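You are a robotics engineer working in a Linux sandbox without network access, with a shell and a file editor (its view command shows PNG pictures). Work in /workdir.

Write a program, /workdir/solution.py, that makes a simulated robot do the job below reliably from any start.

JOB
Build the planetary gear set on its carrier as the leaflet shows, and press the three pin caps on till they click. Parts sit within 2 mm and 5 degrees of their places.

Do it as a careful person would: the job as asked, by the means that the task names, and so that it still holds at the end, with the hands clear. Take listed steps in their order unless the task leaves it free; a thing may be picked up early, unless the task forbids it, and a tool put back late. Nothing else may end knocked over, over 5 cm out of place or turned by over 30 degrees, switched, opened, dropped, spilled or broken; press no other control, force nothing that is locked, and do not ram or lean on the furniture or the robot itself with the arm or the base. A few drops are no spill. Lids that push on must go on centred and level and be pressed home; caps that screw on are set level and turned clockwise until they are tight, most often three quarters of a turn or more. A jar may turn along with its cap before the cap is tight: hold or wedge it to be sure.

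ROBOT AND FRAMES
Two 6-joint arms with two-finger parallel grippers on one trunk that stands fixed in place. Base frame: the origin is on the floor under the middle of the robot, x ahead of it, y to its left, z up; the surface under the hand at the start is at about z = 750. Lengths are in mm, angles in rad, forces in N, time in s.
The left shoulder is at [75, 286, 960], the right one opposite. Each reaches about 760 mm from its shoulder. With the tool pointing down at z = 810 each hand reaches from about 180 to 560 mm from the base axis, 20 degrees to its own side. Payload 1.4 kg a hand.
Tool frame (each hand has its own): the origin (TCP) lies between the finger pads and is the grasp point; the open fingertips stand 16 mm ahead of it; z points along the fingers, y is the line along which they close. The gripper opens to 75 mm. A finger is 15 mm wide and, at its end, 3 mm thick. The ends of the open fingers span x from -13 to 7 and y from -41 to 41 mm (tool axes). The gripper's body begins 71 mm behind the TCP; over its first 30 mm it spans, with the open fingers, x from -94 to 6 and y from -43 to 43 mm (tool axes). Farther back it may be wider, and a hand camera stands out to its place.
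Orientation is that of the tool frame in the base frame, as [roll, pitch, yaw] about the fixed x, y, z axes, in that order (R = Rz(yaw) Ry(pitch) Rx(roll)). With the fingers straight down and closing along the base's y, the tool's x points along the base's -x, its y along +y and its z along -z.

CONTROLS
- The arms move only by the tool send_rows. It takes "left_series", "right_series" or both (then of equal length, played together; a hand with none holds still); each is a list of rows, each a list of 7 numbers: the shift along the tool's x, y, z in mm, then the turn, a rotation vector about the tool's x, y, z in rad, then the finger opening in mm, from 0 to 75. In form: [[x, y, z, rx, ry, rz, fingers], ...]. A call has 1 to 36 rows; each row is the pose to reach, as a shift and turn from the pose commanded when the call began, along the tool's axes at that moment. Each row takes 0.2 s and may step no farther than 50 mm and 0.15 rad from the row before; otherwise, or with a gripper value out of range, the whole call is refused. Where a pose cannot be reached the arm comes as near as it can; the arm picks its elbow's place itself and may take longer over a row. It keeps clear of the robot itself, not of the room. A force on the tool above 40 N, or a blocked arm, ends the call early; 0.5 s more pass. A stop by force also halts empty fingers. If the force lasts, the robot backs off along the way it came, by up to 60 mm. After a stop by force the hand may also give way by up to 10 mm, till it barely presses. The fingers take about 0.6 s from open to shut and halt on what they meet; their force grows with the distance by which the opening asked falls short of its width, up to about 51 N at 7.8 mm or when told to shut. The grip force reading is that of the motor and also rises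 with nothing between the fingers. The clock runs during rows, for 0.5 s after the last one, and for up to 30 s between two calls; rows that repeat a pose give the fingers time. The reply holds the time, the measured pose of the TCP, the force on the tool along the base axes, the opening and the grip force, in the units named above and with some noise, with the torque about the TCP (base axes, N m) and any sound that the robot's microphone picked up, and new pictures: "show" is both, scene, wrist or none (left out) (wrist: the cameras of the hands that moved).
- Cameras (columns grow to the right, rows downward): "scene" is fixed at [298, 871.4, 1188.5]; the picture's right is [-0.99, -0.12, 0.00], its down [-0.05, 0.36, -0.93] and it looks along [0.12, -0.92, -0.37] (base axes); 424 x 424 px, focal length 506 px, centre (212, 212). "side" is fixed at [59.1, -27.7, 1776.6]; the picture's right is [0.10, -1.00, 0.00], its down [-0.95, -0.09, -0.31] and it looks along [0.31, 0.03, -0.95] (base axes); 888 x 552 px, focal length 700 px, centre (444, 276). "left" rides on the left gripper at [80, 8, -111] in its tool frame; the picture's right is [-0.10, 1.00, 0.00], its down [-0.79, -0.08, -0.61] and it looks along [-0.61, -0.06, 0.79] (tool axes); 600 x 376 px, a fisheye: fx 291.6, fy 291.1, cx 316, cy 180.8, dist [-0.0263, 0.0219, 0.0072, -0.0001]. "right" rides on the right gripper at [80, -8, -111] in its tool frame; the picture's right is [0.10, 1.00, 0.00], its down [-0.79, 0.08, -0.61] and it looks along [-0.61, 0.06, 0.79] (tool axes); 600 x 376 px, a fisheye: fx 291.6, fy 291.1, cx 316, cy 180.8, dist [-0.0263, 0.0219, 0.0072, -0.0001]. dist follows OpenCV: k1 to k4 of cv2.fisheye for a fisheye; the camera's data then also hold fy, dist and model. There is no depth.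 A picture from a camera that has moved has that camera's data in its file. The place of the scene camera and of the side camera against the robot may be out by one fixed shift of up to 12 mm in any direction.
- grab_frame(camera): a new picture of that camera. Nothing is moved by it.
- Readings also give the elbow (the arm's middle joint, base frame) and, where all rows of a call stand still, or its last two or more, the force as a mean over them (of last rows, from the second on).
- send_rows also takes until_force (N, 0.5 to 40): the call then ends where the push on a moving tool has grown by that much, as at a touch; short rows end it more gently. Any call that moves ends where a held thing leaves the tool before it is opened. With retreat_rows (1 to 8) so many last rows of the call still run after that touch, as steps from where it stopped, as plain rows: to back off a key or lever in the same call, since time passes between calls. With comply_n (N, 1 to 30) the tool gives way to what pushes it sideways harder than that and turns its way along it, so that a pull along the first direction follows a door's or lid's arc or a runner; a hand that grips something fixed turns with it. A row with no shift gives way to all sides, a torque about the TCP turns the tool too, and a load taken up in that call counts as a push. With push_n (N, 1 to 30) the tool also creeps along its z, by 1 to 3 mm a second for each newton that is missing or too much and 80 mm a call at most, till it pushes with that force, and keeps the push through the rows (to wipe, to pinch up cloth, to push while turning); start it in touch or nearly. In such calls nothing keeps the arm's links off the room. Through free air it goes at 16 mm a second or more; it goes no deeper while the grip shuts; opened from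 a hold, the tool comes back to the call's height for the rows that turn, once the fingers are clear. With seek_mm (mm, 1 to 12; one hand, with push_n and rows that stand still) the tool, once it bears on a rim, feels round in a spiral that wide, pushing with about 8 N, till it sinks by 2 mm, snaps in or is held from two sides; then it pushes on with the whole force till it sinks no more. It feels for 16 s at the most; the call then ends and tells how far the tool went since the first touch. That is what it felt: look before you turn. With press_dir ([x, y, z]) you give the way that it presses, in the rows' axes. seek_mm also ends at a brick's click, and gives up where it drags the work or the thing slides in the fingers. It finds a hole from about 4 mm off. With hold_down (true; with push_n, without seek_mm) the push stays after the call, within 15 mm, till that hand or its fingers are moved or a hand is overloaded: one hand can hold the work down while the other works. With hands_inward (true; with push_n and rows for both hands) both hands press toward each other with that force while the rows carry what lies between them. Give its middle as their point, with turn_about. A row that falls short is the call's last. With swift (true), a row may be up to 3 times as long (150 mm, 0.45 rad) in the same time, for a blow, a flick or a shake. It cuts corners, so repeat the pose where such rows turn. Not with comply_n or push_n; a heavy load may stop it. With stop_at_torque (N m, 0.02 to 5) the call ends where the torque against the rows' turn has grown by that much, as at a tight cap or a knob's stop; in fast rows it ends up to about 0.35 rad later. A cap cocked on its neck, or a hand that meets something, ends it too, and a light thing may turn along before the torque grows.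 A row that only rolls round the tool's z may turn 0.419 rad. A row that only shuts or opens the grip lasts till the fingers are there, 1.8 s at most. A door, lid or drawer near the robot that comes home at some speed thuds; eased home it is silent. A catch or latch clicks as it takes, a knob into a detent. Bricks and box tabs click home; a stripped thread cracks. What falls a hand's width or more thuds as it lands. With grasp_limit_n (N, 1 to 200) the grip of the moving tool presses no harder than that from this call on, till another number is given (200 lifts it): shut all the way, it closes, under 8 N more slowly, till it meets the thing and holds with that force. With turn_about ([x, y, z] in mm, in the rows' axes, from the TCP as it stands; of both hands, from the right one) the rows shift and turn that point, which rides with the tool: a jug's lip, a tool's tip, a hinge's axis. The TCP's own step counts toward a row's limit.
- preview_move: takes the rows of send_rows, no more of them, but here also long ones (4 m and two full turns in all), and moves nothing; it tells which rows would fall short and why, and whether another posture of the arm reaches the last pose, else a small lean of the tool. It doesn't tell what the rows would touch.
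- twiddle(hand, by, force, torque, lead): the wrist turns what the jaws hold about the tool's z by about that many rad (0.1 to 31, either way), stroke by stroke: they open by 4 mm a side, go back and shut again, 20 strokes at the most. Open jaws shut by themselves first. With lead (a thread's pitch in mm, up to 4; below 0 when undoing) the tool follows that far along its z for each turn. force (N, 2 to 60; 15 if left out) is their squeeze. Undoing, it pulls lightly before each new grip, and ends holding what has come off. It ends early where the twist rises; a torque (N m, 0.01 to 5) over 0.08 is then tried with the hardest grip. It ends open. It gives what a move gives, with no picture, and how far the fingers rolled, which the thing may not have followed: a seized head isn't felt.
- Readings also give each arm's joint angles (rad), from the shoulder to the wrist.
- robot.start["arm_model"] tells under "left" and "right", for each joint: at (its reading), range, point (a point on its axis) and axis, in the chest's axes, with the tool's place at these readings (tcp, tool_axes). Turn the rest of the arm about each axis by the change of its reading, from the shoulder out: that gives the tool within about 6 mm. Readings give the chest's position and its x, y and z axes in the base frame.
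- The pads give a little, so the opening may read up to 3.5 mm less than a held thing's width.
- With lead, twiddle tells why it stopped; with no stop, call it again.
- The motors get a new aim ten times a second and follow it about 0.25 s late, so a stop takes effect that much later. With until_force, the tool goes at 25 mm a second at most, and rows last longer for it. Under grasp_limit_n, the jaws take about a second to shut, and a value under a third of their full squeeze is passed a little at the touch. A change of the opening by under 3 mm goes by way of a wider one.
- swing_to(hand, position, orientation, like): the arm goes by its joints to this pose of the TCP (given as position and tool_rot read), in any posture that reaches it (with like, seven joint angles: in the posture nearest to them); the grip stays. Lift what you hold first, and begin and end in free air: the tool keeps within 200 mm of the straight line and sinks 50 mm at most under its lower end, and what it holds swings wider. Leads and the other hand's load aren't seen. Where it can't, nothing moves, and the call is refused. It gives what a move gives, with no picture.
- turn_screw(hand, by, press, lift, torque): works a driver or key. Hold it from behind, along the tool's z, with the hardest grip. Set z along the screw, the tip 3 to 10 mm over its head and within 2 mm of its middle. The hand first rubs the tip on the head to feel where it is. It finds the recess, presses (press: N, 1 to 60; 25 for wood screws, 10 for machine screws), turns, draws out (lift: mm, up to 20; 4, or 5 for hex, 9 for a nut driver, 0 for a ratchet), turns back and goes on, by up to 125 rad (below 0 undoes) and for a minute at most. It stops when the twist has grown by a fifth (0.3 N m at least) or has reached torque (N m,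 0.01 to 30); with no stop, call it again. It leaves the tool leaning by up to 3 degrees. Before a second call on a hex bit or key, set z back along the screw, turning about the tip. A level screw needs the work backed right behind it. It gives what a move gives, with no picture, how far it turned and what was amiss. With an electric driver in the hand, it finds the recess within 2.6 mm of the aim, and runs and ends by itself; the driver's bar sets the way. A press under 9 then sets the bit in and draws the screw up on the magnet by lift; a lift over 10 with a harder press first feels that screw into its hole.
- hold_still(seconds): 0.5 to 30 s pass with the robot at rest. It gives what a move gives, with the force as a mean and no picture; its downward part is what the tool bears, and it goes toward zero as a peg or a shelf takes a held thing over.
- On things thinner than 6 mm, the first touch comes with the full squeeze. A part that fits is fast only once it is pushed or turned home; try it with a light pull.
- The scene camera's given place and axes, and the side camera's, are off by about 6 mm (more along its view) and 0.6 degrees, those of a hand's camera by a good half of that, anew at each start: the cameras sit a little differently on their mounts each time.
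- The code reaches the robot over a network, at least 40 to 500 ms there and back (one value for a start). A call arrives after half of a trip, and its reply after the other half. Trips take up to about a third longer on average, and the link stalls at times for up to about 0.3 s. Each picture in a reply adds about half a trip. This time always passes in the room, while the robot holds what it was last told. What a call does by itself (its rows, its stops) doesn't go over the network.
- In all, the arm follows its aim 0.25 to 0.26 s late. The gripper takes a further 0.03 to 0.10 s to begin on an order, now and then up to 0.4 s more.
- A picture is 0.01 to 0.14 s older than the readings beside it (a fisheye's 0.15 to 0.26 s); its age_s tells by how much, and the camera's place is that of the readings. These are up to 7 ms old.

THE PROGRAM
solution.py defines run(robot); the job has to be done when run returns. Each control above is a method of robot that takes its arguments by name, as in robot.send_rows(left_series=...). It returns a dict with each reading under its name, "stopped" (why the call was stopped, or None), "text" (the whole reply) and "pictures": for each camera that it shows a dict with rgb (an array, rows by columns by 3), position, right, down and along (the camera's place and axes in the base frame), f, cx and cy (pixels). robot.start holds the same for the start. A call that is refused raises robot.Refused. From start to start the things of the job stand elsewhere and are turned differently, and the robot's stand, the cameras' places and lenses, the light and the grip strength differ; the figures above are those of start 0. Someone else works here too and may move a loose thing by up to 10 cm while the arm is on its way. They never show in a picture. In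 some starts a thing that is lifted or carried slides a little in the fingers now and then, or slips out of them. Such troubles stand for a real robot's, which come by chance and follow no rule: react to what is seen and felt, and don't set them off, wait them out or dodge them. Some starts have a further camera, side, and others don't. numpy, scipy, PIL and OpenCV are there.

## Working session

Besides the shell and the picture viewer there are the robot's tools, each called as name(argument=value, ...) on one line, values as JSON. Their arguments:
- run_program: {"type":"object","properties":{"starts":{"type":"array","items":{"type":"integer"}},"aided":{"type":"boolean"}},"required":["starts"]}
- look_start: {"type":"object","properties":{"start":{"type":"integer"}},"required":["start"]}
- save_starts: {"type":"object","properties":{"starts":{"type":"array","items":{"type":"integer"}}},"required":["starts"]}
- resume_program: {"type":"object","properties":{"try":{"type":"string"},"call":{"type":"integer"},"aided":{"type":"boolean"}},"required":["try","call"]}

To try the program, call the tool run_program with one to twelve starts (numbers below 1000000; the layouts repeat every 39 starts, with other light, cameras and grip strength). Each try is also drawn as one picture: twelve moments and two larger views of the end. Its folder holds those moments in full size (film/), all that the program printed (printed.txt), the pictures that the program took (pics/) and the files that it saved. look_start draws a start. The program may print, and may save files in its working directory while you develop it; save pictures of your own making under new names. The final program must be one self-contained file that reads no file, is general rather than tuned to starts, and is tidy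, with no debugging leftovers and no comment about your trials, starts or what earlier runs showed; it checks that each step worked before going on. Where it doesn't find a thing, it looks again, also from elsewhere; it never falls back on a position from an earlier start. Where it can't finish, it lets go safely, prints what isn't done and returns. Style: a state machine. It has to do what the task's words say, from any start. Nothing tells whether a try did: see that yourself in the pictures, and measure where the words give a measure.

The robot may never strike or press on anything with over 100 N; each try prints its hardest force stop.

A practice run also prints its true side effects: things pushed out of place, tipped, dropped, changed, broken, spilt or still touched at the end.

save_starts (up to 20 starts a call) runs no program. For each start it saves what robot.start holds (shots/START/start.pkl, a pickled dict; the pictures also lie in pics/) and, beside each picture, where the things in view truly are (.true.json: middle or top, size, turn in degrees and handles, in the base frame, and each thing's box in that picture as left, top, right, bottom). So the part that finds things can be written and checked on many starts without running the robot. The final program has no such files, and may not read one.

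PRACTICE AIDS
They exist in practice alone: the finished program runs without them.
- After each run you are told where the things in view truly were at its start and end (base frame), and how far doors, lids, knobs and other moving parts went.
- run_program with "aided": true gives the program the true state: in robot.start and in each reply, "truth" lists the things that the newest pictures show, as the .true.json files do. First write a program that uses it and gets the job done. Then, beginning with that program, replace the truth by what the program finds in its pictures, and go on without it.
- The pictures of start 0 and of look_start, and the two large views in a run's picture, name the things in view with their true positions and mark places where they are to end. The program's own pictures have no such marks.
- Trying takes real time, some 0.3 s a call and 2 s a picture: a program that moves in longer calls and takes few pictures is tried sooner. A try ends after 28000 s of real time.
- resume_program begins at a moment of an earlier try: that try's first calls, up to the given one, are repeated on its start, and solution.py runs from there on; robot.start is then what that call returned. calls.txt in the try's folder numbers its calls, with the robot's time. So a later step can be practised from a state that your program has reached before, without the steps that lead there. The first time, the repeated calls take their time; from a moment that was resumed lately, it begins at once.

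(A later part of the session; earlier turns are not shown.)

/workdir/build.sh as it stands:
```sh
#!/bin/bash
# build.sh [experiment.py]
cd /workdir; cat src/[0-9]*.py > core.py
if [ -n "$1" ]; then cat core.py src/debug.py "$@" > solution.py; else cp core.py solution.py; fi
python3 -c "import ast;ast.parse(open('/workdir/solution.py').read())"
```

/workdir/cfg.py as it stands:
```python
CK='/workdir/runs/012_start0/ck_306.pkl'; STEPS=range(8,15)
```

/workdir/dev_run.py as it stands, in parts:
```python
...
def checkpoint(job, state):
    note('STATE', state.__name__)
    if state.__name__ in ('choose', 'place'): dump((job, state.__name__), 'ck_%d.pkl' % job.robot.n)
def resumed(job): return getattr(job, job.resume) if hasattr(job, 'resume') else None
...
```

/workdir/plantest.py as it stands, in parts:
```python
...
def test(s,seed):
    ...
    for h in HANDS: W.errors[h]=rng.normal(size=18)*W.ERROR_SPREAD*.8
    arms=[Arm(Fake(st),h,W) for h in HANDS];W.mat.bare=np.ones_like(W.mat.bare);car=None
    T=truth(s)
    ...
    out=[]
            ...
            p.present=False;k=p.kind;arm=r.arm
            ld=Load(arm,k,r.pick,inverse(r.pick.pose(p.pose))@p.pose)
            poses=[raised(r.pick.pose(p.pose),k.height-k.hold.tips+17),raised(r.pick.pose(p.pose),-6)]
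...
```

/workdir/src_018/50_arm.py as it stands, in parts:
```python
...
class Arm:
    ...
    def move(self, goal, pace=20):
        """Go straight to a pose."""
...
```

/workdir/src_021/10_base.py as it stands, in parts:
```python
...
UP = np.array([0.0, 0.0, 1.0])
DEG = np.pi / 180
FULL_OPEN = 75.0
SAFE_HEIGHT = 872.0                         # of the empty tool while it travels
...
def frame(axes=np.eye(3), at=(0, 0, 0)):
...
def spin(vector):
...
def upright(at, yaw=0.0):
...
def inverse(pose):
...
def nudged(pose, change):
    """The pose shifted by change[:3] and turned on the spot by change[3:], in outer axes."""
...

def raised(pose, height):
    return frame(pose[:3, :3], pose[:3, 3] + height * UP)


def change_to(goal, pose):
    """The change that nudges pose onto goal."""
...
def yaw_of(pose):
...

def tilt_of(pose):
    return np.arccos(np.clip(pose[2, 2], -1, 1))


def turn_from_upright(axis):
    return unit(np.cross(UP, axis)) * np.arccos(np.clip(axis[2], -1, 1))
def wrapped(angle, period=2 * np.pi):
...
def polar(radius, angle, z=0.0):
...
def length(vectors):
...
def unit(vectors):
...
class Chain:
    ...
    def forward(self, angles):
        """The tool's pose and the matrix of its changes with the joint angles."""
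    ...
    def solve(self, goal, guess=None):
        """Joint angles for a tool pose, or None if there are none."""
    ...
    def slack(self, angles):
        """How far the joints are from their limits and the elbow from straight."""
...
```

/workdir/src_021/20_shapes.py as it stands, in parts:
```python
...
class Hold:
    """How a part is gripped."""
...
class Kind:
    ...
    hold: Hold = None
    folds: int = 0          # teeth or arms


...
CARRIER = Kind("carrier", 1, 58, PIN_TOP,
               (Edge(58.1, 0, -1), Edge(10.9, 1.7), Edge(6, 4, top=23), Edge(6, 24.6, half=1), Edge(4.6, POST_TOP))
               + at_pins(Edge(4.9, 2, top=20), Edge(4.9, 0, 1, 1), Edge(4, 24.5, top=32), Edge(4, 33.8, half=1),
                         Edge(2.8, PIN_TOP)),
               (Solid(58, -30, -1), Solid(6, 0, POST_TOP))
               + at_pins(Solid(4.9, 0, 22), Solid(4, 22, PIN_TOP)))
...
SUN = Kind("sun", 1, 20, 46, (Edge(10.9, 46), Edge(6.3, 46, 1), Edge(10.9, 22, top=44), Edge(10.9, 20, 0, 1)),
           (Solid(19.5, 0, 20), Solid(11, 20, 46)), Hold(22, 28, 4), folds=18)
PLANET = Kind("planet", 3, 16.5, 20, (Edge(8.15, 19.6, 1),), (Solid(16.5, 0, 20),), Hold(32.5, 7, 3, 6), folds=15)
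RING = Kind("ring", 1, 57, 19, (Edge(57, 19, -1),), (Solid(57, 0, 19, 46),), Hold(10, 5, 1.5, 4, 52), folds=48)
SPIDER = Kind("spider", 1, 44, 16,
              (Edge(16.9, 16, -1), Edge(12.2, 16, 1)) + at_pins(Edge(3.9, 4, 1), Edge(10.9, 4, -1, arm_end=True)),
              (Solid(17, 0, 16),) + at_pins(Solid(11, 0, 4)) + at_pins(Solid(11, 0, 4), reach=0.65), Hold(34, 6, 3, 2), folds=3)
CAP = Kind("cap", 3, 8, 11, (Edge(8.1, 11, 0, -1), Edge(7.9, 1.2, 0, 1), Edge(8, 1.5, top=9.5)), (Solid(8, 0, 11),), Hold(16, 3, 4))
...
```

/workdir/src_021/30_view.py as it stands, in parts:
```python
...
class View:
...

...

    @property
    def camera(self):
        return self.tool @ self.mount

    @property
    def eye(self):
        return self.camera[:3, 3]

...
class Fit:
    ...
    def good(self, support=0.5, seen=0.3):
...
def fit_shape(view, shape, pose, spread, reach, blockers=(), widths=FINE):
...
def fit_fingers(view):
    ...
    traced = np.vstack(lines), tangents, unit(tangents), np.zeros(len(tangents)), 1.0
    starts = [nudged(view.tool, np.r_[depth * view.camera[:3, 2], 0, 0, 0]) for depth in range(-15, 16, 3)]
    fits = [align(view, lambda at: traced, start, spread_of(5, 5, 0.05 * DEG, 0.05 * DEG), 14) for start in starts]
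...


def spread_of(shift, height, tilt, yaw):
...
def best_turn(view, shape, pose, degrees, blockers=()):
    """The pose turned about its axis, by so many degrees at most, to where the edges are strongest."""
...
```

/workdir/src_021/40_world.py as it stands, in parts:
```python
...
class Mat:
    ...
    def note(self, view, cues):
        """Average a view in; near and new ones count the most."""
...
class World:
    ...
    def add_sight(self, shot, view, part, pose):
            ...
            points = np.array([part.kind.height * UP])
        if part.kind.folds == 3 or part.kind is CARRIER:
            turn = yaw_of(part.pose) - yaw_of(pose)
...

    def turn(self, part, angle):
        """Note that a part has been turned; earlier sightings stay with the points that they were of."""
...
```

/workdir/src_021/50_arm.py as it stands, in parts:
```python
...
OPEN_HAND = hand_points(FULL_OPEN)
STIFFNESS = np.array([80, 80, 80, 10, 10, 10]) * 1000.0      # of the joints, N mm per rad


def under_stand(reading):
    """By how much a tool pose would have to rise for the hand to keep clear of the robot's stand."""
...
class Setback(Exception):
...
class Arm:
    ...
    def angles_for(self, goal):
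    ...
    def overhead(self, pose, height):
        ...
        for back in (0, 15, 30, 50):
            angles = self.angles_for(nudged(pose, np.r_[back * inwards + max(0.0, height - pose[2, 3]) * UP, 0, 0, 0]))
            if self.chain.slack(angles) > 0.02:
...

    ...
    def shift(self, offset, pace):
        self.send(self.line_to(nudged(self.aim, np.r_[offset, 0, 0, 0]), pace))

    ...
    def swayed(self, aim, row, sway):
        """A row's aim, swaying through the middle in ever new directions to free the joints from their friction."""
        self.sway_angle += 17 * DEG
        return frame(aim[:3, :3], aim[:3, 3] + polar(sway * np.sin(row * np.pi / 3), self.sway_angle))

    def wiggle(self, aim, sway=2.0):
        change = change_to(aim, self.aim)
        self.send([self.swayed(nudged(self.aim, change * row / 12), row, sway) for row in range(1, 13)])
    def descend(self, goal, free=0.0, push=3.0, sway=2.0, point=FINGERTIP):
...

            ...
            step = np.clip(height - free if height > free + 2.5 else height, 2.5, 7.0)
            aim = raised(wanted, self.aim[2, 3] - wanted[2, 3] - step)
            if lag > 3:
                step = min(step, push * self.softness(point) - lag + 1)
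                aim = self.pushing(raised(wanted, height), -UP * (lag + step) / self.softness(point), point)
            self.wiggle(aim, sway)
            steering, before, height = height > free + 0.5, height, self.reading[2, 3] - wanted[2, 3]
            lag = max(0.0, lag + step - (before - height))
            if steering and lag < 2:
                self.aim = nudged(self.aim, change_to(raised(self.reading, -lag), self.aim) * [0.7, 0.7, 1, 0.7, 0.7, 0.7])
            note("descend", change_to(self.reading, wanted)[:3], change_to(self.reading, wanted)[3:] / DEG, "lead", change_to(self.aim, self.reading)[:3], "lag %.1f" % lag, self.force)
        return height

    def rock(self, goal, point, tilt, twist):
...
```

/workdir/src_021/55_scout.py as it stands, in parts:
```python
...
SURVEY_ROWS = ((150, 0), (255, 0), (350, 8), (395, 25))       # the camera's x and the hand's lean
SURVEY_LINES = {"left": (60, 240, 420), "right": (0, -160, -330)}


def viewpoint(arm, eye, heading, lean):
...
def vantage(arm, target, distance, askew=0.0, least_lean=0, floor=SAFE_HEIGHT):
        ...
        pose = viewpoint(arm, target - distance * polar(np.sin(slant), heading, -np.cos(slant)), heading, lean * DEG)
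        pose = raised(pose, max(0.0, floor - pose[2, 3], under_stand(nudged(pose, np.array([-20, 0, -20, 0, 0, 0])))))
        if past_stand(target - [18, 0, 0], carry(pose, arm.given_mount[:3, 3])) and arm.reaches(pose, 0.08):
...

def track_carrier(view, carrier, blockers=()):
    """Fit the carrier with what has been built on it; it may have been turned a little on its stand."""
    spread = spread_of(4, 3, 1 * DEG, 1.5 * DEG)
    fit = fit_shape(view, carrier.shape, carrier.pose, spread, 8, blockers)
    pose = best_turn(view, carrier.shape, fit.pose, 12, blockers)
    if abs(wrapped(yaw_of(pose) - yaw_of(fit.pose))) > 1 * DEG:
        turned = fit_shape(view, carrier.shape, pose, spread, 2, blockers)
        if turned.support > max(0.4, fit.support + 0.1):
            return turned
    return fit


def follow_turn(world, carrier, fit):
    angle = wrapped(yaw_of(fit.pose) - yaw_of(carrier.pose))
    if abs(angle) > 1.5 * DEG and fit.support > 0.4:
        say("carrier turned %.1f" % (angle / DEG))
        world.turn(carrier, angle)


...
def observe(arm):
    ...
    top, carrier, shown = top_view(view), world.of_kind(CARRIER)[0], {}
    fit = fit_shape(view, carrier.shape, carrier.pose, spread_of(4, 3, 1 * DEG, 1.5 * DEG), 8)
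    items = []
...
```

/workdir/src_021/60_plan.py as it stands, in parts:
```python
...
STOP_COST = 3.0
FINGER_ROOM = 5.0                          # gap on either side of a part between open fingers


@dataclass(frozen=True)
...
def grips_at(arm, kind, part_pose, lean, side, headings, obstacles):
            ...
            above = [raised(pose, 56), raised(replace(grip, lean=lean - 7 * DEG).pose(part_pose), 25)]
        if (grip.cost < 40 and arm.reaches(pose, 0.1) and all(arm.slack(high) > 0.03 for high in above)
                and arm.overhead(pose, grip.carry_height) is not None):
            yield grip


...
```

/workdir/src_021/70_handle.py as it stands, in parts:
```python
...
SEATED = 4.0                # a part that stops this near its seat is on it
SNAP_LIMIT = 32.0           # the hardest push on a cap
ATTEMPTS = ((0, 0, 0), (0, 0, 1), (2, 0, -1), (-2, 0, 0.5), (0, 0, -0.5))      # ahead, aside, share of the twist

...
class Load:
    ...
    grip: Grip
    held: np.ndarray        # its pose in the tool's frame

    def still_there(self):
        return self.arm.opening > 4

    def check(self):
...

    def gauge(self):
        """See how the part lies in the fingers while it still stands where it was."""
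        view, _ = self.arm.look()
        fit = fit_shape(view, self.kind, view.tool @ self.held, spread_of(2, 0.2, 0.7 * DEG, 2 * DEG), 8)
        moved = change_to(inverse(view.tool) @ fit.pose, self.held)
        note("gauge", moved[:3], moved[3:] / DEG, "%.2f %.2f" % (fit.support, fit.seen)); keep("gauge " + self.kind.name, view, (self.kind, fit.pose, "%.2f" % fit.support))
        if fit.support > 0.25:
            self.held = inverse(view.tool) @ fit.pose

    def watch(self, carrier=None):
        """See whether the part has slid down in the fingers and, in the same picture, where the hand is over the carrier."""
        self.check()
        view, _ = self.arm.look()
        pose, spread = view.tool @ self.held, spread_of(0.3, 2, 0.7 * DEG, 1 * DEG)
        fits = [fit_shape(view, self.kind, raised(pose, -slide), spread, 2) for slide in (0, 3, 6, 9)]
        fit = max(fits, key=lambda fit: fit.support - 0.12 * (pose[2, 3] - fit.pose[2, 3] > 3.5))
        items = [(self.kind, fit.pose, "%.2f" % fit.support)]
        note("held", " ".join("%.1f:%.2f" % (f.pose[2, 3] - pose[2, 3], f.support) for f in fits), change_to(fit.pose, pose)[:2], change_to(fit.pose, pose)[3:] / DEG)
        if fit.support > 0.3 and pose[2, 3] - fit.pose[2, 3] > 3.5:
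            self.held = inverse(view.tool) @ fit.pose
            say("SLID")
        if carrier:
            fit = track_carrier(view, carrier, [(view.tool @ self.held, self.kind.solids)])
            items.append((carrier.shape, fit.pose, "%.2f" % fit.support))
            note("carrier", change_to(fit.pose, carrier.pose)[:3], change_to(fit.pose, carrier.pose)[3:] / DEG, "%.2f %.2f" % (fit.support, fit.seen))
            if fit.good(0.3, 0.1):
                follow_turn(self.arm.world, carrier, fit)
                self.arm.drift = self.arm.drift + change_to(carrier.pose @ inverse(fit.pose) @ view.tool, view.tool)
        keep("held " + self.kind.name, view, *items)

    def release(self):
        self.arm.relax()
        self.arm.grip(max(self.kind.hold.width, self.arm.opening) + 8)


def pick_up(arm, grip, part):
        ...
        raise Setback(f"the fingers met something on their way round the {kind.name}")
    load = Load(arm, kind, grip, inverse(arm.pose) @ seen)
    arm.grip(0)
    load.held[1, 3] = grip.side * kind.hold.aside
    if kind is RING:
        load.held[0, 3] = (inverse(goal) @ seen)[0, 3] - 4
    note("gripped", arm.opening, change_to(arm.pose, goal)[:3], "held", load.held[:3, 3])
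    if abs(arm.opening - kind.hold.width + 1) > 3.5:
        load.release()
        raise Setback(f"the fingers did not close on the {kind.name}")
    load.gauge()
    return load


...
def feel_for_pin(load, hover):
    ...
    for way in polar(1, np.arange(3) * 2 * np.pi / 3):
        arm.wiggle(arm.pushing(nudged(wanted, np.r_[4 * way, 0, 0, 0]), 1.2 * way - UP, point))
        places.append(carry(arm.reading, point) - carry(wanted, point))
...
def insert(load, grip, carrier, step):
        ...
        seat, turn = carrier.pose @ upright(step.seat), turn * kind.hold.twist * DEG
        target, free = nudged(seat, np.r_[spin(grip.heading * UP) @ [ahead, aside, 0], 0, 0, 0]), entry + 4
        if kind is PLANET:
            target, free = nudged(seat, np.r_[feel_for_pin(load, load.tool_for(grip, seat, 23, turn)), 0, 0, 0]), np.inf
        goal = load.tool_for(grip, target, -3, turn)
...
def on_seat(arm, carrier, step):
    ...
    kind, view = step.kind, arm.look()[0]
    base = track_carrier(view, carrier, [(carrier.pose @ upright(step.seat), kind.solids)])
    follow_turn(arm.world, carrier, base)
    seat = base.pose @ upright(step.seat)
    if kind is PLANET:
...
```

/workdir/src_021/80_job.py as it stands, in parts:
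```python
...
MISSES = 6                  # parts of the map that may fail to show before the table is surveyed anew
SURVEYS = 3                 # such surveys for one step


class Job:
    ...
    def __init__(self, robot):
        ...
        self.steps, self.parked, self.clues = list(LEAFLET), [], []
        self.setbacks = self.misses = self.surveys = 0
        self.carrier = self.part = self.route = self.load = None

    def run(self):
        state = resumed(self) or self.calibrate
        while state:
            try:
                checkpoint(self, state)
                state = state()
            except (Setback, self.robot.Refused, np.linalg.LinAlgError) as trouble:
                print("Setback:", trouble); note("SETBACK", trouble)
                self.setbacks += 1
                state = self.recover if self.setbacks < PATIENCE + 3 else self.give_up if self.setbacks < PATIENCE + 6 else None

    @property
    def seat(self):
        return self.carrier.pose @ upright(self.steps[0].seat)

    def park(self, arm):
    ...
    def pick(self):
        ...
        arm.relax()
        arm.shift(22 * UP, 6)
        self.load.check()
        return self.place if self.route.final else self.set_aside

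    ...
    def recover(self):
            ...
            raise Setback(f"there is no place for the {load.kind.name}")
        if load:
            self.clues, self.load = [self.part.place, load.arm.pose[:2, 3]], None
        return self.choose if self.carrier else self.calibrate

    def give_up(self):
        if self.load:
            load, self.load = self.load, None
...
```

```bash
cd /workdir && python3 - <<'EOF'
from sub import sub
sub('src/20_shapes.py',
('''    folds: int = 0          # teeth or arms
''','''
    @property
    def core(self):
        """The shape without the carrier's and the ring's rims, which are easily taken for each other."""
        return replace(self, edges=tuple(edge for edge in self.edges if edge.radius < 50))
'''),
(''', Hold(22, 28, 4), folds=18)''',''', Hold(22, 28, 4))'''),
(''', Hold(32.5, 7, 3, 6), folds=15)''',''', Hold(32.5, 7, 3, 6))'''),
(''', Hold(10, 5, 1.5, 4, 52), folds=48)''',''', Hold(10, 5, 1.5, 4, 52))'''),
(''', Hold(34, 6, 3, 2), folds=3)''',''', Hold(34, 6, 3, 2))'''),
)
sub('src/40_world.py',("if part.kind.folds == 3 or part.kind is CARRIER:","if part.kind is SPIDER or part.kind is CARRIER:"))
sub('src/10_base.py',('''def tilt_of(pose):
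    return np.arccos(np.clip(pose[2, 2], -1, 1))


''',''),
('''def raised(pose, height):
    return frame(pose[:3, :3], pose[:3, 3] + height * UP)
''','''def shifted(pose, offset):
    return frame(pose[:3, :3], pose[:3, 3] + offset)


def raised(pose, height):
    return shifted(pose, height * UP)
'''))
sub('src/50_arm.py',
('''        self.sway_angle += 17 * DEG
        return frame(aim[:3, :3], aim[:3, 3] + polar(sway * np.sin(row * np.pi / 3), self.sway_angle))
''','''        self.sway_angle += 17 * DEG
        way = polar(1, self.sway_angle)
        elbow = abs(np.linalg.solve(self.chain.forward(self.angles)[1], np.r_[way, 0, 0, 0])[2])
        return shifted(aim, way * sway * np.sin(row * np.pi / 3) / max(1.0, elbow / ELBOW_SWAY))
'''),
('''STIFFNESS = np.array([80, 80, 80, 10, 10, 10]) * 1000.0      # of the joints, N mm per rad
''','''STIFFNESS = np.array([80, 80, 80, 10, 10, 10]) * 1000.0      # of the joints, N mm per rad
ELBOW_SWAY = 0.014          # the most that the elbow of a stretched arm may turn per mm of sway
'''),
('''            aim = raised(wanted, self.aim[2, 3] - wanted[2, 3] - step)
            if lag > 3:
                step = min(step, push * self.softness(point) - lag + 1)
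                aim = self.pushing(raised(wanted, height), -UP * (lag + step) / self.softness(point), point)
            self.wiggle(aim, sway)
            steering, before, height = height > free + 0.5, height, self.reading[2, 3] - wanted[2, 3]
            lag = max(0.0, lag + step - (before - height))
            if steering and lag < 2:
                self.aim = nudged(self.aim, change_to(raised(self.reading, -lag), self.aim) * [0.7, 0.7, 1, 0.7, 0.7, 0.7])
''','''            if lag > 3:
                step = min(step, push * self.softness(point) - lag + 1)
            aim = raised(wanted, self.aim[2, 3] - wanted[2, 3] - step)
            if lag > 3 and height < free + 2.5:
                aim = self.pushing(raised(wanted, height), -UP * (lag + step) / self.softness(point), point)
            self.wiggle(aim, sway)
            steering, before, height = height > free + 0.5, height, self.reading[2, 3] - wanted[2, 3]
            lag = 0.0 if steering and before - height > 0.85 * step else max(0.0, lag + step - (before - height))
            if steering and lag < 2:
                self.aim = nudged(self.aim, change_to(raised(self.reading, -lag), self.aim) * [0.7, 0.7, 1, 0.7, 0.7, 0.7])
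'''),
("self.send(self.line_to(nudged(self.aim, np.r_[offset, 0, 0, 0]), pace))","self.send(self.line_to(shifted(self.aim, offset), pace))"),
("angles = self.angles_for(nudged(pose, np.r_[back * inwards + max(0.0, height - pose[2, 3]) * UP, 0, 0, 0]))","angles = self.angles_for(shifted(pose, back * inwards + max(0.0, height - pose[2, 3]) * UP))"),
)
sub('src/30_view.py',
("starts = [nudged(view.tool, np.r_[depth * view.camera[:3, 2], 0, 0, 0]) for depth in range(-15, 16, 3)]","starts = [shifted(view.tool, depth * view.camera[:3, 2]) for depth in range(-15, 16, 3)]"))
sub('src/55_scout.py',
("under_stand(nudged(pose, np.array([-20, 0, -20, 0, 0, 0])))","under_stand(shifted(pose, [-20, 0, -20]))"),
('''def track_carrier(view, carrier, blockers=()):
    """Fit the carrier with what has been built on it; it may have been turned a little on its stand."""
    spread = spread_of(4, 3, 1 * DEG, 1.5 * DEG)
    fit = fit_shape(view, carrier.shape, carrier.pose, spread, 8, blockers)
    pose = best_turn(view, carrier.shape, fit.pose, 12, blockers)
    if abs(wrapped(yaw_of(pose) - yaw_of(fit.pose))) > 1 * DEG:
        turned = fit_shape(view, carrier.shape, pose, spread, 2, blockers)
        if turned.support > max(0.4, fit.support + 0.1):
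            return turned
    return fit


def follow_turn(world, carrier, fit):
    angle = wrapped(yaw_of(fit.pose) - yaw_of(carrier.pose))
    if abs(angle) > 1.5 * DEG and fit.support > 0.4:
        say("carrier turned %.1f" % (angle / DEG))
        world.turn(carrier, angle)
''','''def track_carrier(view, carrier, kind, pose):
    """Fit the carrier, behind a part at this pose; it may have been turned a little on its stand."""
    shape, spread, blockers = carrier.shape, TRACKING, [(pose, kind.solids)]
    fit = fit_shape(view, shape, carrier.pose, spread, 8, blockers)
    if kind is CAP:
        shape, spread = shape.core, spread_of(3, 1, 0.3 * DEG, 2 * DEG)
        fit = fit_shape(view, shape, fit.pose, spread, 6, blockers)
    pose = best_turn(view, shape, fit.pose, 12, blockers)
    if abs(wrapped(yaw_of(pose) - yaw_of(fit.pose))) > 1 * DEG:
        turned = fit_shape(view, shape, pose, spread, 2, blockers)
        if turned.support > max(0.4, fit.support + 0.1):
            return turned
    return fit


def take_bearings(arm, view, carrier, kind, pose):
    """Tell the hand's place from how a view shows the carrier. Returns the carrier's fit."""
    fit = track_carrier(view, carrier, kind, pose)
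    note("carrier", change_to(fit.pose, carrier.pose)[:3], change_to(fit.pose, carrier.pose)[3:] / DEG, "%.2f %.2f" % (fit.support, fit.seen))
    angle = wrapped(yaw_of(fit.pose) - yaw_of(carrier.pose))
    if abs(angle) > 1.5 * DEG and fit.good(0.4, 0.1):
        say("carrier turned %.1f" % (angle / DEG))
        arm.world.turn(carrier, angle)
    if fit.good(0.3, 0.1):
        arm.drift = arm.drift + change_to(carrier.pose @ inverse(fit.pose) @ view.tool, view.tool)
    return fit
'''),
("fit = fit_shape(view, carrier.shape, carrier.pose, spread_of(4, 3, 1 * DEG, 1.5 * DEG), 8)","fit = fit_shape(view, carrier.shape, carrier.pose, TRACKING, 8)"),
('''SURVEY_LINES = {"left": (60, 240, 420), "right": (0, -160, -330)}
''','''SURVEY_LINES = {"left": (60, 240, 420), "right": (0, -160, -330)}
TRACKING = spread_of(4, 3, 1 * DEG, 1.5 * DEG)                # how far off the carrier may appear
'''))
sub('src/60_plan.py',
('''        if (grip.cost < 40 and arm.reaches(pose, 0.1) and all(arm.slack(high) > 0.03 for high in above)
                and arm.overhead(pose, grip.carry_height) is not None):
            yield grip
''','''        if grip.cost < 40 and arm.reaches(pose, 0.1) and arm.overhead(pose, grip.carry_height) is not None:
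            postures = [arm.angles_for(high) for high in above]
            if min(map(arm.chain.slack, postures)) > 0.03 and postures[0][2] > STRAIGHTEST_ELBOW:
                yield replace(grip, cost=grip.cost + (max(0.0, EASY_ELBOW - postures[0][2]) / 0.2) ** 2)
'''),
('''FINGER_ROOM = 5.0                          # gap on either side of a part between open fingers
''','''FINGER_ROOM = 5.0                          # gap on either side of a part between open fingers
EASY_ELBOW, STRAIGHTEST_ELBOW = 0.9, 0.55  # a stretched arm is hard to steer finely
'''))
sub('src/70_handle.py',
("SNAP_LIMIT = 32.0           # the hardest push on a cap","SNAP_LIMIT = 17.0           # the hardest push on a cap\nCLEAR_SIGHT = 0.5           # support of a fit that needs no second look"),
("ATTEMPTS = ((0, 0, 0), (0, 0, 1), (2, 0, -1), (-2, 0, 0.5), (0, 0, -0.5))      # ahead, aside, share of the twist",
 "ATTEMPTS = ((0, 0, 0), (0, 0, 1), (2, 0, -1), (-2, 0, 0.5), (0, 1.5, -0.5), (0, -1.5, 0))   # ahead, aside, share of the twist"),
('''    held: np.ndarray        # its pose in the tool's frame

    def still_there(self):
        return self.arm.opening > 4
''','''    expected: np.ndarray    # its pose in the tool's frame, from where the fingers closed
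    held: np.ndarray        # the same, from pictures
    support: float = 0.1    # of the fit that this rests on

    def still_there(self):
        return abs(self.arm.opening - self.kind.hold.width + 1) < 4
'''),
('''    def gauge(self):
        """See how the part lies in the fingers while it still stands where it was."""
        view, _ = self.arm.look()
        fit = fit_shape(view, self.kind, view.tool @ self.held, spread_of(2, 0.2, 0.7 * DEG, 2 * DEG), 8)
        moved = change_to(inverse(view.tool) @ fit.pose, self.held)
        note("gauge", moved[:3], moved[3:] / DEG, "%.2f %.2f" % (fit.support, fit.seen)); keep("gauge " + self.kind.name, view, (self.kind, fit.pose, "%.2f" % fit.support))
        if fit.support > 0.25:
            self.held = inverse(view.tool) @ fit.pose

    def watch(self, carrier=None):
        """See whether the part has slid down in the fingers and, in the same picture, where the hand is over the carrier."""
        self.check()
        view, _ = self.arm.look()
        pose, spread = view.tool @ self.held, spread_of(0.3, 2, 0.7 * DEG, 1 * DEG)
        fits = [fit_shape(view, self.kind, raised(pose, -slide), spread, 2) for slide in (0, 3, 6, 9)]
        fit = max(fits, key=lambda fit: fit.support - 0.12 * (pose[2, 3] - fit.pose[2, 3] > 3.5))
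        items = [(self.kind, fit.pose, "%.2f" % fit.support)]
        note("held", " ".join("%.1f:%.2f" % (f.pose[2, 3] - pose[2, 3], f.support) for f in fits), change_to(fit.pose, pose)[:2], change_to(fit.pose, pose)[3:] / DEG)
        if fit.support > 0.3 and pose[2, 3] - fit.pose[2, 3] > 3.5:
            self.held = inverse(view.tool) @ fit.pose
            say("SLID")
        if carrier:
            fit = track_carrier(view, carrier, [(view.tool @ self.held, self.kind.solids)])
            items.append((carrier.shape, fit.pose, "%.2f" % fit.support))
            note("carrier", change_to(fit.pose, carrier.pose)[:3], change_to(fit.pose, carrier.pose)[3:] / DEG, "%.2f %.2f" % (fit.support, fit.seen))
            if fit.good(0.3, 0.1):
                follow_turn(self.arm.world, carrier, fit)
                self.arm.drift = self.arm.drift + change_to(carrier.pose @ inverse(fit.pose) @ view.tool, view.tool)
        keep("held " + self.kind.name, view, *items)

    def release(self):
        self.arm.relax()
        self.arm.grip(max(self.kind.hold.width, self.arm.opening) + 8)
''','''    def gauge(self, view=None):
        """See how the part lies in the fingers, unless an earlier picture has shown that clearly."""
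        if self.support < CLEAR_SIGHT:
            view = view or self.arm.look()[0]
            fit = fit_shape(view, self.kind, view.tool @ self.expected, spread_of(2, 0.2, 0.7 * DEG, 2 * DEG), 8)
            moved = change_to(inverse(view.tool) @ fit.pose, self.expected)
            note("gauge", moved[:3], moved[3:] / DEG, "%.2f %.2f" % (fit.support, fit.seen)); keep("gauge " + self.kind.name, view, (self.kind, fit.pose, "%.2f" % fit.support))
            if fit.support > self.support + 0.15:
                self.held, self.support = inverse(view.tool) @ fit.pose, fit.support

    def watch(self, carrier=None):
        """See whether the part has slid down in the fingers and, in the same picture, where the hand is over the carrier."""
        self.check()
        kind, view = self.kind, self.arm.look()[0]
        self.gauge(view)
        pose, spread = view.tool @ self.held, spread_of(0.3, 2, 0.7 * DEG, 1 * DEG)
        slides = np.arange(0, np.clip(kind.height - kind.hold.tips - 3, 1, 10), 3)
        fits = [fit_shape(view, kind, raised(pose, -slide), spread, 2) for slide in slides]
        fit = max(fits, key=lambda fit: fit.support - 0.12 * (pose[2, 3] - fit.pose[2, 3] > 3.5))
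        items = [(self.kind, fit.pose, "%.2f" % fit.support)]
        note("held", " ".join("%.1f:%.2f" % (f.pose[2, 3] - pose[2, 3], f.support) for f in fits), change_to(fit.pose, pose)[:2], change_to(fit.pose, pose)[3:] / DEG)
        if fit.support > 0.3 and pose[2, 3] - fit.pose[2, 3] > 3.5:
            self.held, self.support = inverse(view.tool) @ fit.pose, fit.support
            say("SLID")
        if carrier:
            fit = take_bearings(self.arm, view, carrier, kind, view.tool @ self.held)
            items.append((carrier.shape, fit.pose, "%.2f" % fit.support))
        keep("held " + self.kind.name, view, *items)
        if carrier and fit.seen > 0.1 and fit.support < 0.15:
            raise Setback("the carrier is not where it was")

    def release(self):
        self.arm.relax()
        self.arm.grip(max(self.kind.hold.width, self.arm.opening) + 8)
'''),
('''    load = Load(arm, kind, grip, inverse(arm.pose) @ seen)
    arm.grip(0)
    load.held[1, 3] = grip.side * kind.hold.aside
    if kind is RING:
        load.held[0, 3] = (inverse(goal) @ seen)[0, 3] - 4
    note("gripped", arm.opening, change_to(arm.pose, goal)[:3], "held", load.held[:3, 3])
    if abs(arm.opening - kind.hold.width + 1) > 3.5:
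        load.release()
        raise Setback(f"the fingers did not close on the {kind.name}")
    load.gauge()
    return load
''','''    held = inverse(arm.pose) @ seen
    held[1, 3] = grip.side * kind.hold.aside
    if kind is RING:
        held[0, 3] = (inverse(goal) @ seen)[0, 3] - 4
    load = Load(arm, kind, grip, held, held)
    arm.grip(0)
    note("gripped", arm.opening, change_to(arm.pose, goal)[:3], "held", load.held[:3, 3])
    if not load.still_there():
        load.release()
        raise Setback(f"the fingers did not close on the {kind.name}")
    if kind is not CAP:     # which cannot be told from its shadow until it is lifted
        load.gauge()
    return load
'''),
("arm.wiggle(arm.pushing(nudged(wanted, np.r_[4 * way, 0, 0, 0]), 1.2 * way - UP, point))","arm.wiggle(arm.pushing(shifted(wanted, 4 * way), 1.2 * way - UP, point))"),
("target, free = nudged(seat, np.r_[spin(grip.heading * UP) @ [ahead, aside, 0], 0, 0, 0]), entry + 4","target, free = shifted(seat, spin(grip.heading * UP) @ [ahead, aside, 0]), entry + 4"),
("target, free = nudged(seat, np.r_[feel_for_pin(load, load.tool_for(grip, seat, 23, turn)), 0, 0, 0]), np.inf","target, free = shifted(seat, feel_for_pin(load, load.tool_for(grip, seat, 23, turn))), np.inf"),
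('''    base = track_carrier(view, carrier, [(carrier.pose @ upright(step.seat), kind.solids)])
    follow_turn(arm.world, carrier, base)
''','''    base = take_bearings(arm, view, carrier, kind, carrier.pose @ upright(step.seat))
'''),
)
open('src/70_handle.py','a').write('''

def ring_offset(arm, carrier):
    """How far a new picture shows the ring off the carrier's axis, and the direction in which that is surest."""
    view, shape = arm.look()[0], carrier.shape
    pose = take_bearings(arm, view, carrier, RING, carrier.pose).pose
    ring = fit_shape(view, replace(shape, edges=RING.edges), pose, TRACKING, 7)
    core = fit_shape(view, shape.core, ring.pose, spread_of(3, 0.02, 0.01 * DEG, 2 * DEG), 7)
    note("ring off", (ring.pose - core.pose)[:2, 3], "%.2f %.2f" % (ring.support, core.support), unit(np.cross(UP, view.eye - pose[:3, 3])))
    keep("ring off", view, (shape.core, core.pose), (RING, ring.pose))
    if ring.support < 0.3 or core.support < 0.2:
        raise Setback("the ring cannot be measured")
    return (ring.pose - core.pose)[:3, 3] * [1, 1, 0], unit(np.cross(UP, view.eye - pose[:3, 3]))


def measure_ring(arm, carrier):
    """The ring's offset from the carrier's axis, as seen from two sides."""
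    weights, total = 1e-3 * np.eye(3), np.zeros(3)
    for askew in (45, -45):
        pose = vantage(arm, carrier.pose[:3, 3] + RING.height * UP, 220, askew * DEG)
        if pose is not None:
            arm.travel(pose, SAFE_HEIGHT)
            offset, across = ring_offset(arm, carrier)
            weight = np.outer(across, across) + 0.2 * np.eye(3)
            weights, total = weights + weight, total + weight @ offset
    return np.linalg.solve(weights, total)


def shift_ring(arm, grip, carrier, offset):
    """Grip the seated ring again and move it back by its offset, watching it move."""
    opening = arm.order = RING.hold.width + 2 * FINGER_ROOM + 2
    arm.travel(raised(grip.pose(shifted(carrier.pose, offset)), 36), SAFE_HEIGHT)
    take_bearings(arm, arm.look()[0], carrier, RING, carrier.pose)
    if arm.descend(grip.pose(shifted(carrier.pose, offset)), sway=1.5) > 6:
        raise Setback("the fingers met something on their way round the ring")
    centred = ring_offset(arm, carrier)[0] - offset
    arm.grip(0)
    for _ in range(6):
        offset = ring_offset(arm, carrier)[0] - centred
        if length(offset) < 0.5:
            break
        arm.wiggle(shifted(arm.aim, -0.8 * offset), 1.2)
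    arm.grip(opening)
    arm.wiggle(raised(arm.aim, 20), 1.2)
    arm.shift(20 * UP, 8)
    arm.grip(FULL_OPEN)
''')
sub('src/80_job.py',
('''        arm.shift(22 * UP, 6)
        self.load.check()
''','''        arm.shift(25 * UP, 6)
        self.load.check()
        self.load.gauge()
'''),
('''        self.setbacks = self.misses = self.surveys = 0
        return self.choose

    def recover(self):
        """Get a hand that still holds its part rid of it, and begin the step anew."""
        load = self.load
''','''        self.setbacks = self.misses = self.surveys = 0
        return self.centre if step.kind is RING else self.choose

    def centre(self):
        """The ring has play in its teeth: shift it while it lies off the carrier's axis."""
        arm = self.route.arm
        for _ in range(3):
            offset = measure_ring(arm, self.carrier)
            say("RING", offset)
            if length(offset) < CENTRED:
                break
            shift_ring(arm, self.route.put, self.carrier, offset)
        return self.choose

    def recover(self):
        """Get a hand that still holds its part rid of it, and begin the step anew."""
        load = self.load
'''),
('''        if load:
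            self.clues, self.load = [self.part.place, load.arm.pose[:2, 3]], None
        return''','''        if load:
            self.clues, self.load = [self.part.place, load.arm.pose[:2, 3]], None
        for arm in self.arms:
            if not arm.order:
                arm.grip(arm.opening + 2 * FINGER_ROOM)
        return'''),
('''SURVEYS = 3                 # such surveys for one step
''','''SURVEYS = 3                 # such surveys for one step
CENTRED = 1.0               # how far off the carrier's axis the ring may stay
'''))
EOF
sed -i "s/state.__name__ in ('choose', 'place')/state.__name__ in ('choose', 'place', 'centre')/" dev_run.py
sed -i 's/ld=Load(arm,k,r.pick,inverse(r.pick.pose(p.pose))@p.pose)/ld=Load(arm,k,r.pick,None,inverse(r.pick.pose(p.pose))@p.pose)/' plantest.py
./build.sh dev_run.py; export OMP_NUM_THREADS=1; python3 -c "import lib"; (timeout 570 python3 plantest.py 0 > /tmp/p0.txt &  timeout 570 python3 plantest.py 1 > /tmp/p1.txt; wait); sort -n /tmp/p0.txt /tmp/p1.txt
```

```text
0 waL10 waR10 waR0 beR20 beL-10 beL20 suL0 plR20 plR0 plL0 riL0 spL0 caR20 caL10 caR10
1 waL10 waL10 waL10 beL20 beL0 beR40 suL30 plL30 plL20 plL0 riL10 spL0 caL10 caL10 caL10
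2 waL10 waL0 waR10 beR20 beR20 beR10 suL10 plL0 plR10 plL20 riL0 spL0 caL0 caR10 caR10
3 waL20 waL10 waR30 beL20 beL10 beR30 suL10 plL20 plR40![2] plL20 riL10 spL0 caL20 caL40 caL20
4 waL10 waR20 waL20 beL10 beR20 beL10 suL10 plR30 plR20 plR30 riL10 spL0 caR30 caL10 caR20
5 waL20 waL30 waL-10 beL30 beL0 beR30 suL10 plL30 plL20 plL20 riL0 spL10 caL0 caL10 caR30
6 waR20 waR10 waR10 beL10 beR20 beR10 suL10 plR20 plL0 plR10 riL0 spL10 caR30 caR10 caR10
7 waL0 waL10 waR30 beL0 beL20 beL20 suL0 plL0 plL10 plL30 riL10 spL0 caL20 caL10 caL0
8 waL30 waL30 waR30 beL20 beR30 beR30 suL10 plL20 plL30 plL20 riL10 spL0 caL30 caL20 caR30
9 waL20 waL20 waR30 beL50 beL20 beR30 suL10 plL30 plL10 plR30 riL0 spL0 caL20 caL30 caL20
10 unknown carrier
11 waR10 waR0 waR0 beL0 beR20 beR20 suL0 plL20 plR0 plR0 riL0 spL0 caR20 caL10 caR10
12 waL20 waR20 waR20 beR30 beR20 beR20 suL20 plR30 plL10 plR20 riL10 spL20 caR50 caR30 caR30
13 waR10 waR0 waR0 beR20 beR20 beR0 suR10 plR20 plR0 plL30 riL10 spL20 caR20 caR10 caR20
14 waL0 waR20 waR20 beL0 beR20 beL10 suL0 plR30 plL20 plR20 riL0 spL0 caL0 caL10 caR-10
15 unknown carrier
16 waR30 waL0 waR20 beL10 beR20 beR20 suL0 plL10 plL0 plR20 riL0 spL0 caR30 caL20 caL10
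17 waR20 waR10 waR10 beR20 beR20 beR10 suL10 plL30 plL10 plR10 riL0 spL10 caL10 caR10 caR10
18 waL10 waL20 waL10 beL10 beL0 beL0 suL0 plL-20 plL30 plR20 riL0 spL0 caL0 caL10 caL10
19 waL-10 waR0 waR0 beR20 beR20 beR0 suL10 plR10 plR0 plR0 riL0 spL0 caR20 caR10 caL20
20 waL0 waL20 waL20 beL20 beL0 beR30 suL20 plL0 plL40 plR30 riL0 spL0 caL10 caL20 caR30
21 waR20 waR10 waR10 beR20 beR20 beR10 suL10 plR20 plL0 plR30 riL0 spL0 caR20 caR10 caR10
22 unknown carrier
23 waL10 waL10 waR10 beR20 beR20 beR10 suL10 plR20 plR10 plR10 riL0 spL10 caR20 caR10 caR10
24 waL0 waL0 waL20 beL0 beL20 beL30 suL0 plL20 plL0 plL0 riL0 spL0 caL0 caL10 caL30
25 waL20 waL10 waR20 beL0 beL30 beR20 suL0 plR30 plR20 plR30 riL0 spL0 caR30 caL10 caL10
26 waL0 waL0 waR30 beL30 beL0 beL20 suL0 plL20 plL10 plL20 riL0 spL0 caL10 caL10 caR52
27 waL20 waL10 waR20 beR30 beR20 beR30 suL20 plR30 plR30 plR20 riL10 spL20 caR50 caR40 caR20
28 waL20 waL30 waR30 beL30 beR30 beR30 suL10 plR40 plL30 plL20 riL10 spL0 caR40 caR30 caR40
29 waR0 waR-10 waR0 beR20 beR20 beR0 suL10 plR-10 plR0 plR0 riL0 spL-20 caR10 caR10 caR10
30 waL20 waL20 waR30 beL50 beL10 beL20 suL10 plR40 plR40![2] plL20 riL10 spL0 caL20 caL30 caR30
31 unknown carrier
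32 waL30 waL10 waR30 beL50 beL50 beR30 suL20 plL20 plL10 plR30 riL10 spL0 caR40 caL20 caL30
33 unknown carrier
34 waL10 waL0 waR30 beR50 beL20 beR40 suL10 plL10 plL30 plL20 riL10 spL10 caL40 caL40 caL10
35 waR30 waR20 waR20 beR30 beL50 beR20 suL20 plR30 plR30 plR20 riL20 spL20 caR40 caL20 caR20
36 waL20 waR30 waL20 beL20 beL10 beL20 suL10 plR40 plL40 plR30 riL10 spL0 caL30 caL10 caR30
37 waL0 waL10 waL10 beL20 beR20 beR20 suL0 plL-10 plL0 plR20 riL0 spL0 caL0 caL30 caL10
38 waL50 waR30 waR30 beL20 beR30 beR30 suL20 plL20 plL30 plR30 riL10 spL0 caL40 caR30 caL20/workdir/core.py:733: RuntimeWarning: overflow encountered in multiply
  self.room, self.depth = (self.CELL * cv2.distanceTransform(mask, cv2.DIST_L2, 3) for mask in (known, 1 - known))
/workdir/core.py:733: RuntimeWarning: overflow encountered in multiply
  self.room, self.depth = (self.CELL * cv2.distanceTransform(mask, cv2.DIST_L2, 3) for mask in (known, 1 - known))
```

```bash
cd /workdir && sed -i 's/W.mat.bare=np.ones_like(W.mat.bare);/W.mat.bare=np.pad(np.ones_like(W.mat.bare)[8:-8,8:-8],8);/' plantest.py; export OMP_NUM_THREADS=1; time (timeout 570 python3 plantest.py 0 > /tmp/p0.txt &  timeout 570 python3 plantest.py 1 > /tmp/p1.txt; wait); sort -n /tmp/p0.txt /tmp/p1.txt
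```

```text
0 waL10 waR10 waR0 beR20 beL-10 beL20 suL0 plR20 plR0 plL0 riL0 spL0 caR20 caL10 caR10
1 waL10 waL10 waL10 beL10 beL0 beR10v beL10 suL30 plL30 plL20 plL0 riL10 spL0 caL10 caL10 caL10
2 waL10 waL0 waR10 beL0 beL10 beR10 suL10 plL0 plR10 plL20 riL0 spL0 caL0 caR10 caR10
3 waL20 waL10 waR30 beL20 beL10 beR30 suL10 plL20 plR10v plL10 plL20 riL10 spL0 caL20 caR20v caL10 caL20
4 waL10 waR20 waL20 beL10 beR20 beL10 suL10 plR0v plL10 plR20 plR30 riL10 spL0 caR30 caL10 caR20
5 waL20 waR0v waL10 waL-10 beL30 beL0 beR30 suL10 plL30 plL20 plL20 riL0 spL10 caL-30v caL20 caL10 caR30
6 waR20 waR10 waR10 beL10 beL0 beR10 suL10 plR20 plL0 plR10 riL0 spL10 caR30 caR10 caR10
7 waL0 waL10 waR0v waL0 beL0 beL20 beL20 suL0 plL0 plL10 plL30 riL10 spL0 caL20 caL10 caL0
8 waL30 waL30 waR30 beL20 beR30 beR30 suL10 plL20 plL30 plL20 riL10 spL0 caL30 caL20 caR30
9 waL20 waL20 waR30 beR0v beL20 beL20 beR30 suL10 plL30 plL10 plR30 riL0 spL0 caL20 caL30 caL20
10 unknown carrier
11 waR10 waR0 waR0 beL0 beR0 beR20 suL0 plL20 plR0 plR0 riL0 spL0 caR20 caL10 caR10
12 waL20 waR20 waR20 beR30 beL10 beR20 suL20 plR30 plL10 plR20 riL10 spL20 caR50v caR30 caR30v caL10 caR30
13 waR10 waR0 waR0 beR10 beR0 beR0 suR10 plR20 plR0 plL30 riL10 spL20 caR20 caR10 caR20
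14 waL0 waR0v waL0 waR20 beL0 beR20 beL10 suL0 plR0v plL0 plL20 plR20 riL0 spL0 caL0 caL10 caR-30v caL0
15 unknown carrier
16 waR10v waL10 waL0 waR20 beL10 beL0 beR20 suL0 plL10 plL0 plR20 riL0 spL0 caR30 caL20 caL10
17 waR20 waR10 waR10 beR20 beR10 beR10 suL10 plL30 plL10 plR10 riL0 spL10 caL10 caR10 caR10
18 waL10 waL20 waL10 beL10 beL0 beL0 suL0 plR0v plL0 plR0v plL0 plR20 riL0 spL0 caL0 caL10 caL10
19 waL-10 waR0 waR0 beR20 beL0 beR0 suL10 plR10 plR0 plR0 riL0 spL0 caR20 caR10 caL20
20 waL0 waR0v waL0 waL20 beL20 beL0 beR20v beL0 suL20 plL0 plR0v plL0 plR0v plL0 riL0 spL0 caL10 caL20 caR30
21 waR20 waR10 waR10 beR20 beR10 beR10 suL10 plR20 plL0 plR30 riL0 spL0 caR20 caR10 caR10
22 unknown carrier
23 waL10 waL10 waR10 beR20 beR10 beR10 suL10 plR20 plR10 plR10 riL0 spL10 caR20 caR10 caR10
24 waL0 waL0 waL20 beL0 beL20 beL30 suL0 plL20 plL0 plL0 riL0 spL0 caL0 caL10 caR0v caL0
25 waL20 waL10 waR20 beL0 beL30 beR20 suL0 plR10v plL0 plR20 plR30 riL0 spL0 caR30 caL10 caL10
26 waL0 waL0 waR0v waL0 beR20v beL0 beL0 beL20 suL0 plL20 plL10 plL20 riL0 spL0 caL10 caL10 caR52v caL0
27 waL20 waL10 waR20 beR30 beR20 beR30 suL20 plR30 plR10v plL10 plR20 riL10 spL20 caR50v caR30 caR40v caL10 caR20
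28 waL20 waR10v waL10 waR30 beL30 beR0v beL10 beR30 suL10 plR40 plR0v plL10 plL20 riL10 spL0 caR0v caL20 caR0v caL10 caR40
29 waR0 waR-10 waR0 beR0 beR0 beR0 suL10 plR0 plR0 plR0 riL0 spL-20 caR10 caR10 caR10
30 waL20 waL20 waR30 beR10v beL20 beL10 beL20 suL10 plR30v plL20 plR0v plL10 plL20 riL10 spL0 caL20 caR10v caL10 caR30
31 unknown carrier
32 waL30 waL10 waR30 beL40 beL40v beL10 beR30 suL20 plL20 plL10 plR30 riL10 spL0 caR10v caL20 caL20 caL30
33 unknown carrier
34 waL10 waL0 waR20v waL10 beR40v beL10 beL20 beR30v beL10 suL10 plL10 plR0v plL0 plL20 riL10 spL10 caR0v caL10 caR40v caL10 caL10
35 waR30 waR20 waR20 beR30 beR40v beL10 beR20 suL20 plR30 plR0v plL10 plR20 riL20 spL20 caR40 caL20 caR20
36 waL20 waR0v waL10 waL20 beL20 beL10 beL20 suL10 plR0v plL20 plL40v plL10 plR30 riL10 spL0 caL30 caL10 caR30
37 waL0 waL10 waL10 beL20 beL0 beR20 suL0 plL0 plL0 plR20 riL0 spL0 caL0 caR0v caL10 caL10
38 waR0v waL20 waR20v waL10 waR30 beL20 beR30 beR30 suL20 plL20 plL30 plR30 riL10 spL0 caL40 caR0v caL10 caL20
real	5m55.946s
user	10m26.145s
sys	0m0.222s
```

```bash
cd /workdir; ls runs/021_start225/ck_* | tr '\n' ' '; grep -n "STEP 10" runs/021_start225/notes.txt; grep -n "STEP 12" runs/021_start207/notes.txt | head -1; ls runs/021_start207/ck_5* | tr '\n' ' '
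```

```text
runs/021_start225/ck_112.pkl runs/021_start225/ck_131.pkl runs/021_start225/ck_146.pkl runs/021_start225/ck_166.pkl runs/021_start225/ck_174.pkl runs/021_start225/ck_178.pkl runs/021_start225/ck_202.pkl runs/021_start225/ck_217.pkl runs/021_start225/ck_236.pkl runs/021_start225/ck_259.pkl runs/021_start225/ck_274.pkl runs/021_start225/ck_292.pkl runs/021_start225/ck_306.pkl runs/021_start225/ck_326.pkl runs/021_start225/ck_339.pkl runs/021_start225/ck_358.pkl runs/021_start225/ck_363.pkl runs/021_start225/ck_370.pkl runs/021_start225/ck_384.pkl runs/021_start225/ck_402.pkl runs/021_start225/ck_416.pkl runs/021_start225/ck_440.pkl runs/021_start225/ck_464.pkl runs/021_start225/ck_479.pkl runs/021_start225/ck_502.pkl runs/021_start225/ck_525.pkl runs/021_start225/ck_539.pkl runs/021_start225/ck_562.pkl runs/021_start225/ck_575.pkl runs/021_start225/ck_591.pkl runs/021_start225/ck_604.pkl runs/021_start225/ck_623.pkl runs/021_start225/ck_636.pkl runs/021_start225/ck_655.pkl runs/021_start225/ck_661.pkl runs/021_start225/ck_684.pkl runs/021_start225/ck_697.pkl runs/021_start225/ck_715.pkl runs/021_start225/ck_727.pkl runs/021_start225/ck_73.pkl runs/021_start225/ck_744.pkl runs/021_start225/ck_97.pkl 502:564 * STEP 10 ring [559.92 240.97 750.  ] left lean 0 pick 320 put 290 cost 0.3 
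489:537 * STEP 12 cap [ 626.02 -173.13  750.  ] right lean 30 pick 10 put 30 cost 5.6 
runs/021_start207/ck_503.pkl runs/021_start207/ck_518.pkl runs/021_start207/ck_535.pkl runs/021_start207/ck_547.pkl runs/021_start207/ck_574.pkl runs/021_start207/ck_582.pkl runs/021_start207/ck_588.pkl runs/021_start207/ck_593.pkl 
```

```bash
cd /workdir && echo "CK='/workdir/runs/021_start225/ck_562.pkl'" > cfg.py && ./build.sh dev_run.py cfg.py
```

```text
(no output)
```

resume_program(try="runs/021_start225", call=562)

```text
start 225: the program ran to its end; ended at 2026 s after 243 calls; force stops 0; side effects: none; picture: runs/022_start225/film.png
truly, at the start (base frame, mm): pinion washer middle [377.0, -73.0, 751.0], turned -75.0 degrees; needle bearing middle [546.0, -169.0, 760.0], turned -78.0 degrees; planet pinion middle [576.0, -81.0, 760.0], turned 168.0 degrees; pinion washer middle [424.0, -97.0, 762.0], turned -94.0 degrees; needle bearing middle [300.0, 15.0, 760.0], turned 61.0 degrees; planet pinion middle [368.0, -281.0, 760.0], turned -33.0 degrees; pinion washer middle [457.0, -215.0, 751.0], turned -91.0 degrees; needle bearing middle [328.0, -74.0, 760.0], turned 37.0 degrees; planet pinion middle [370.0, 41.0, 760.0], turned 149.0 degrees; sun pinion middle [392.0, 290.0, 773.0], turned -35.0 degrees; ring gear middle [567.0, 245.0, 759.0], turned -67.0 degrees; carrier spider middle [374.0, 200.0, 758.0], turned -12.0 degrees; pin cap middle [329.0, -140.0, 755.0], turned 98.0 degrees; pin cap middle [503.0, -99.0, 755.0], turned 32.0 degrees; pin cap middle [580.0, -140.0, 755.0], turned 93.0 degrees; planet carrier middle [495.0, 65.0, 786.0], turned -90.0 degrees
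truly, at the end (base frame, mm): pinion washer middle [466.0, 82.0, 781.0], turned -62.0 degrees; needle bearing middle [523.0, 82.0, 792.0], turned 52.0 degrees; planet pinion middle [467.0, 81.0, 792.0], turned -142.0 degrees; pinion washer middle [495.0, 32.0, 781.0], turned -175.0 degrees; needle bearing middle [495.0, 32.0, 792.0], turned -18.0 degrees; planet pinion middle [495.0, 33.0, 792.0], turned -26.0 degrees; pinion washer middle [523.0, 82.0, 781.0], turned 56.0 degrees; needle bearing middle [467.0, 81.0, 792.0], turned 75.0 degrees; planet pinion middle [523.0, 81.0, 792.0], turned -145.0 degrees; sun pinion middle [495.0, 65.0, 805.0], turned -125.0 degrees; ring gear middle [494.0, 65.0, 789.0], turned -123.0 degrees; carrier spider middle [495.0, 57.0, 810.0], turned -90.0 degrees; pin cap middle [495.0, 32.0, 812.0], turned 67.0 degrees; pin cap middle [524.0, 82.0, 812.0], turned 103.0 degrees; pin cap middle [466.0, 82.0, 812.0], turned 142.0 degrees; red plug middle [360.0, -412.0, 758.0], turned 0.0 degrees
left to do 0 real 854
```

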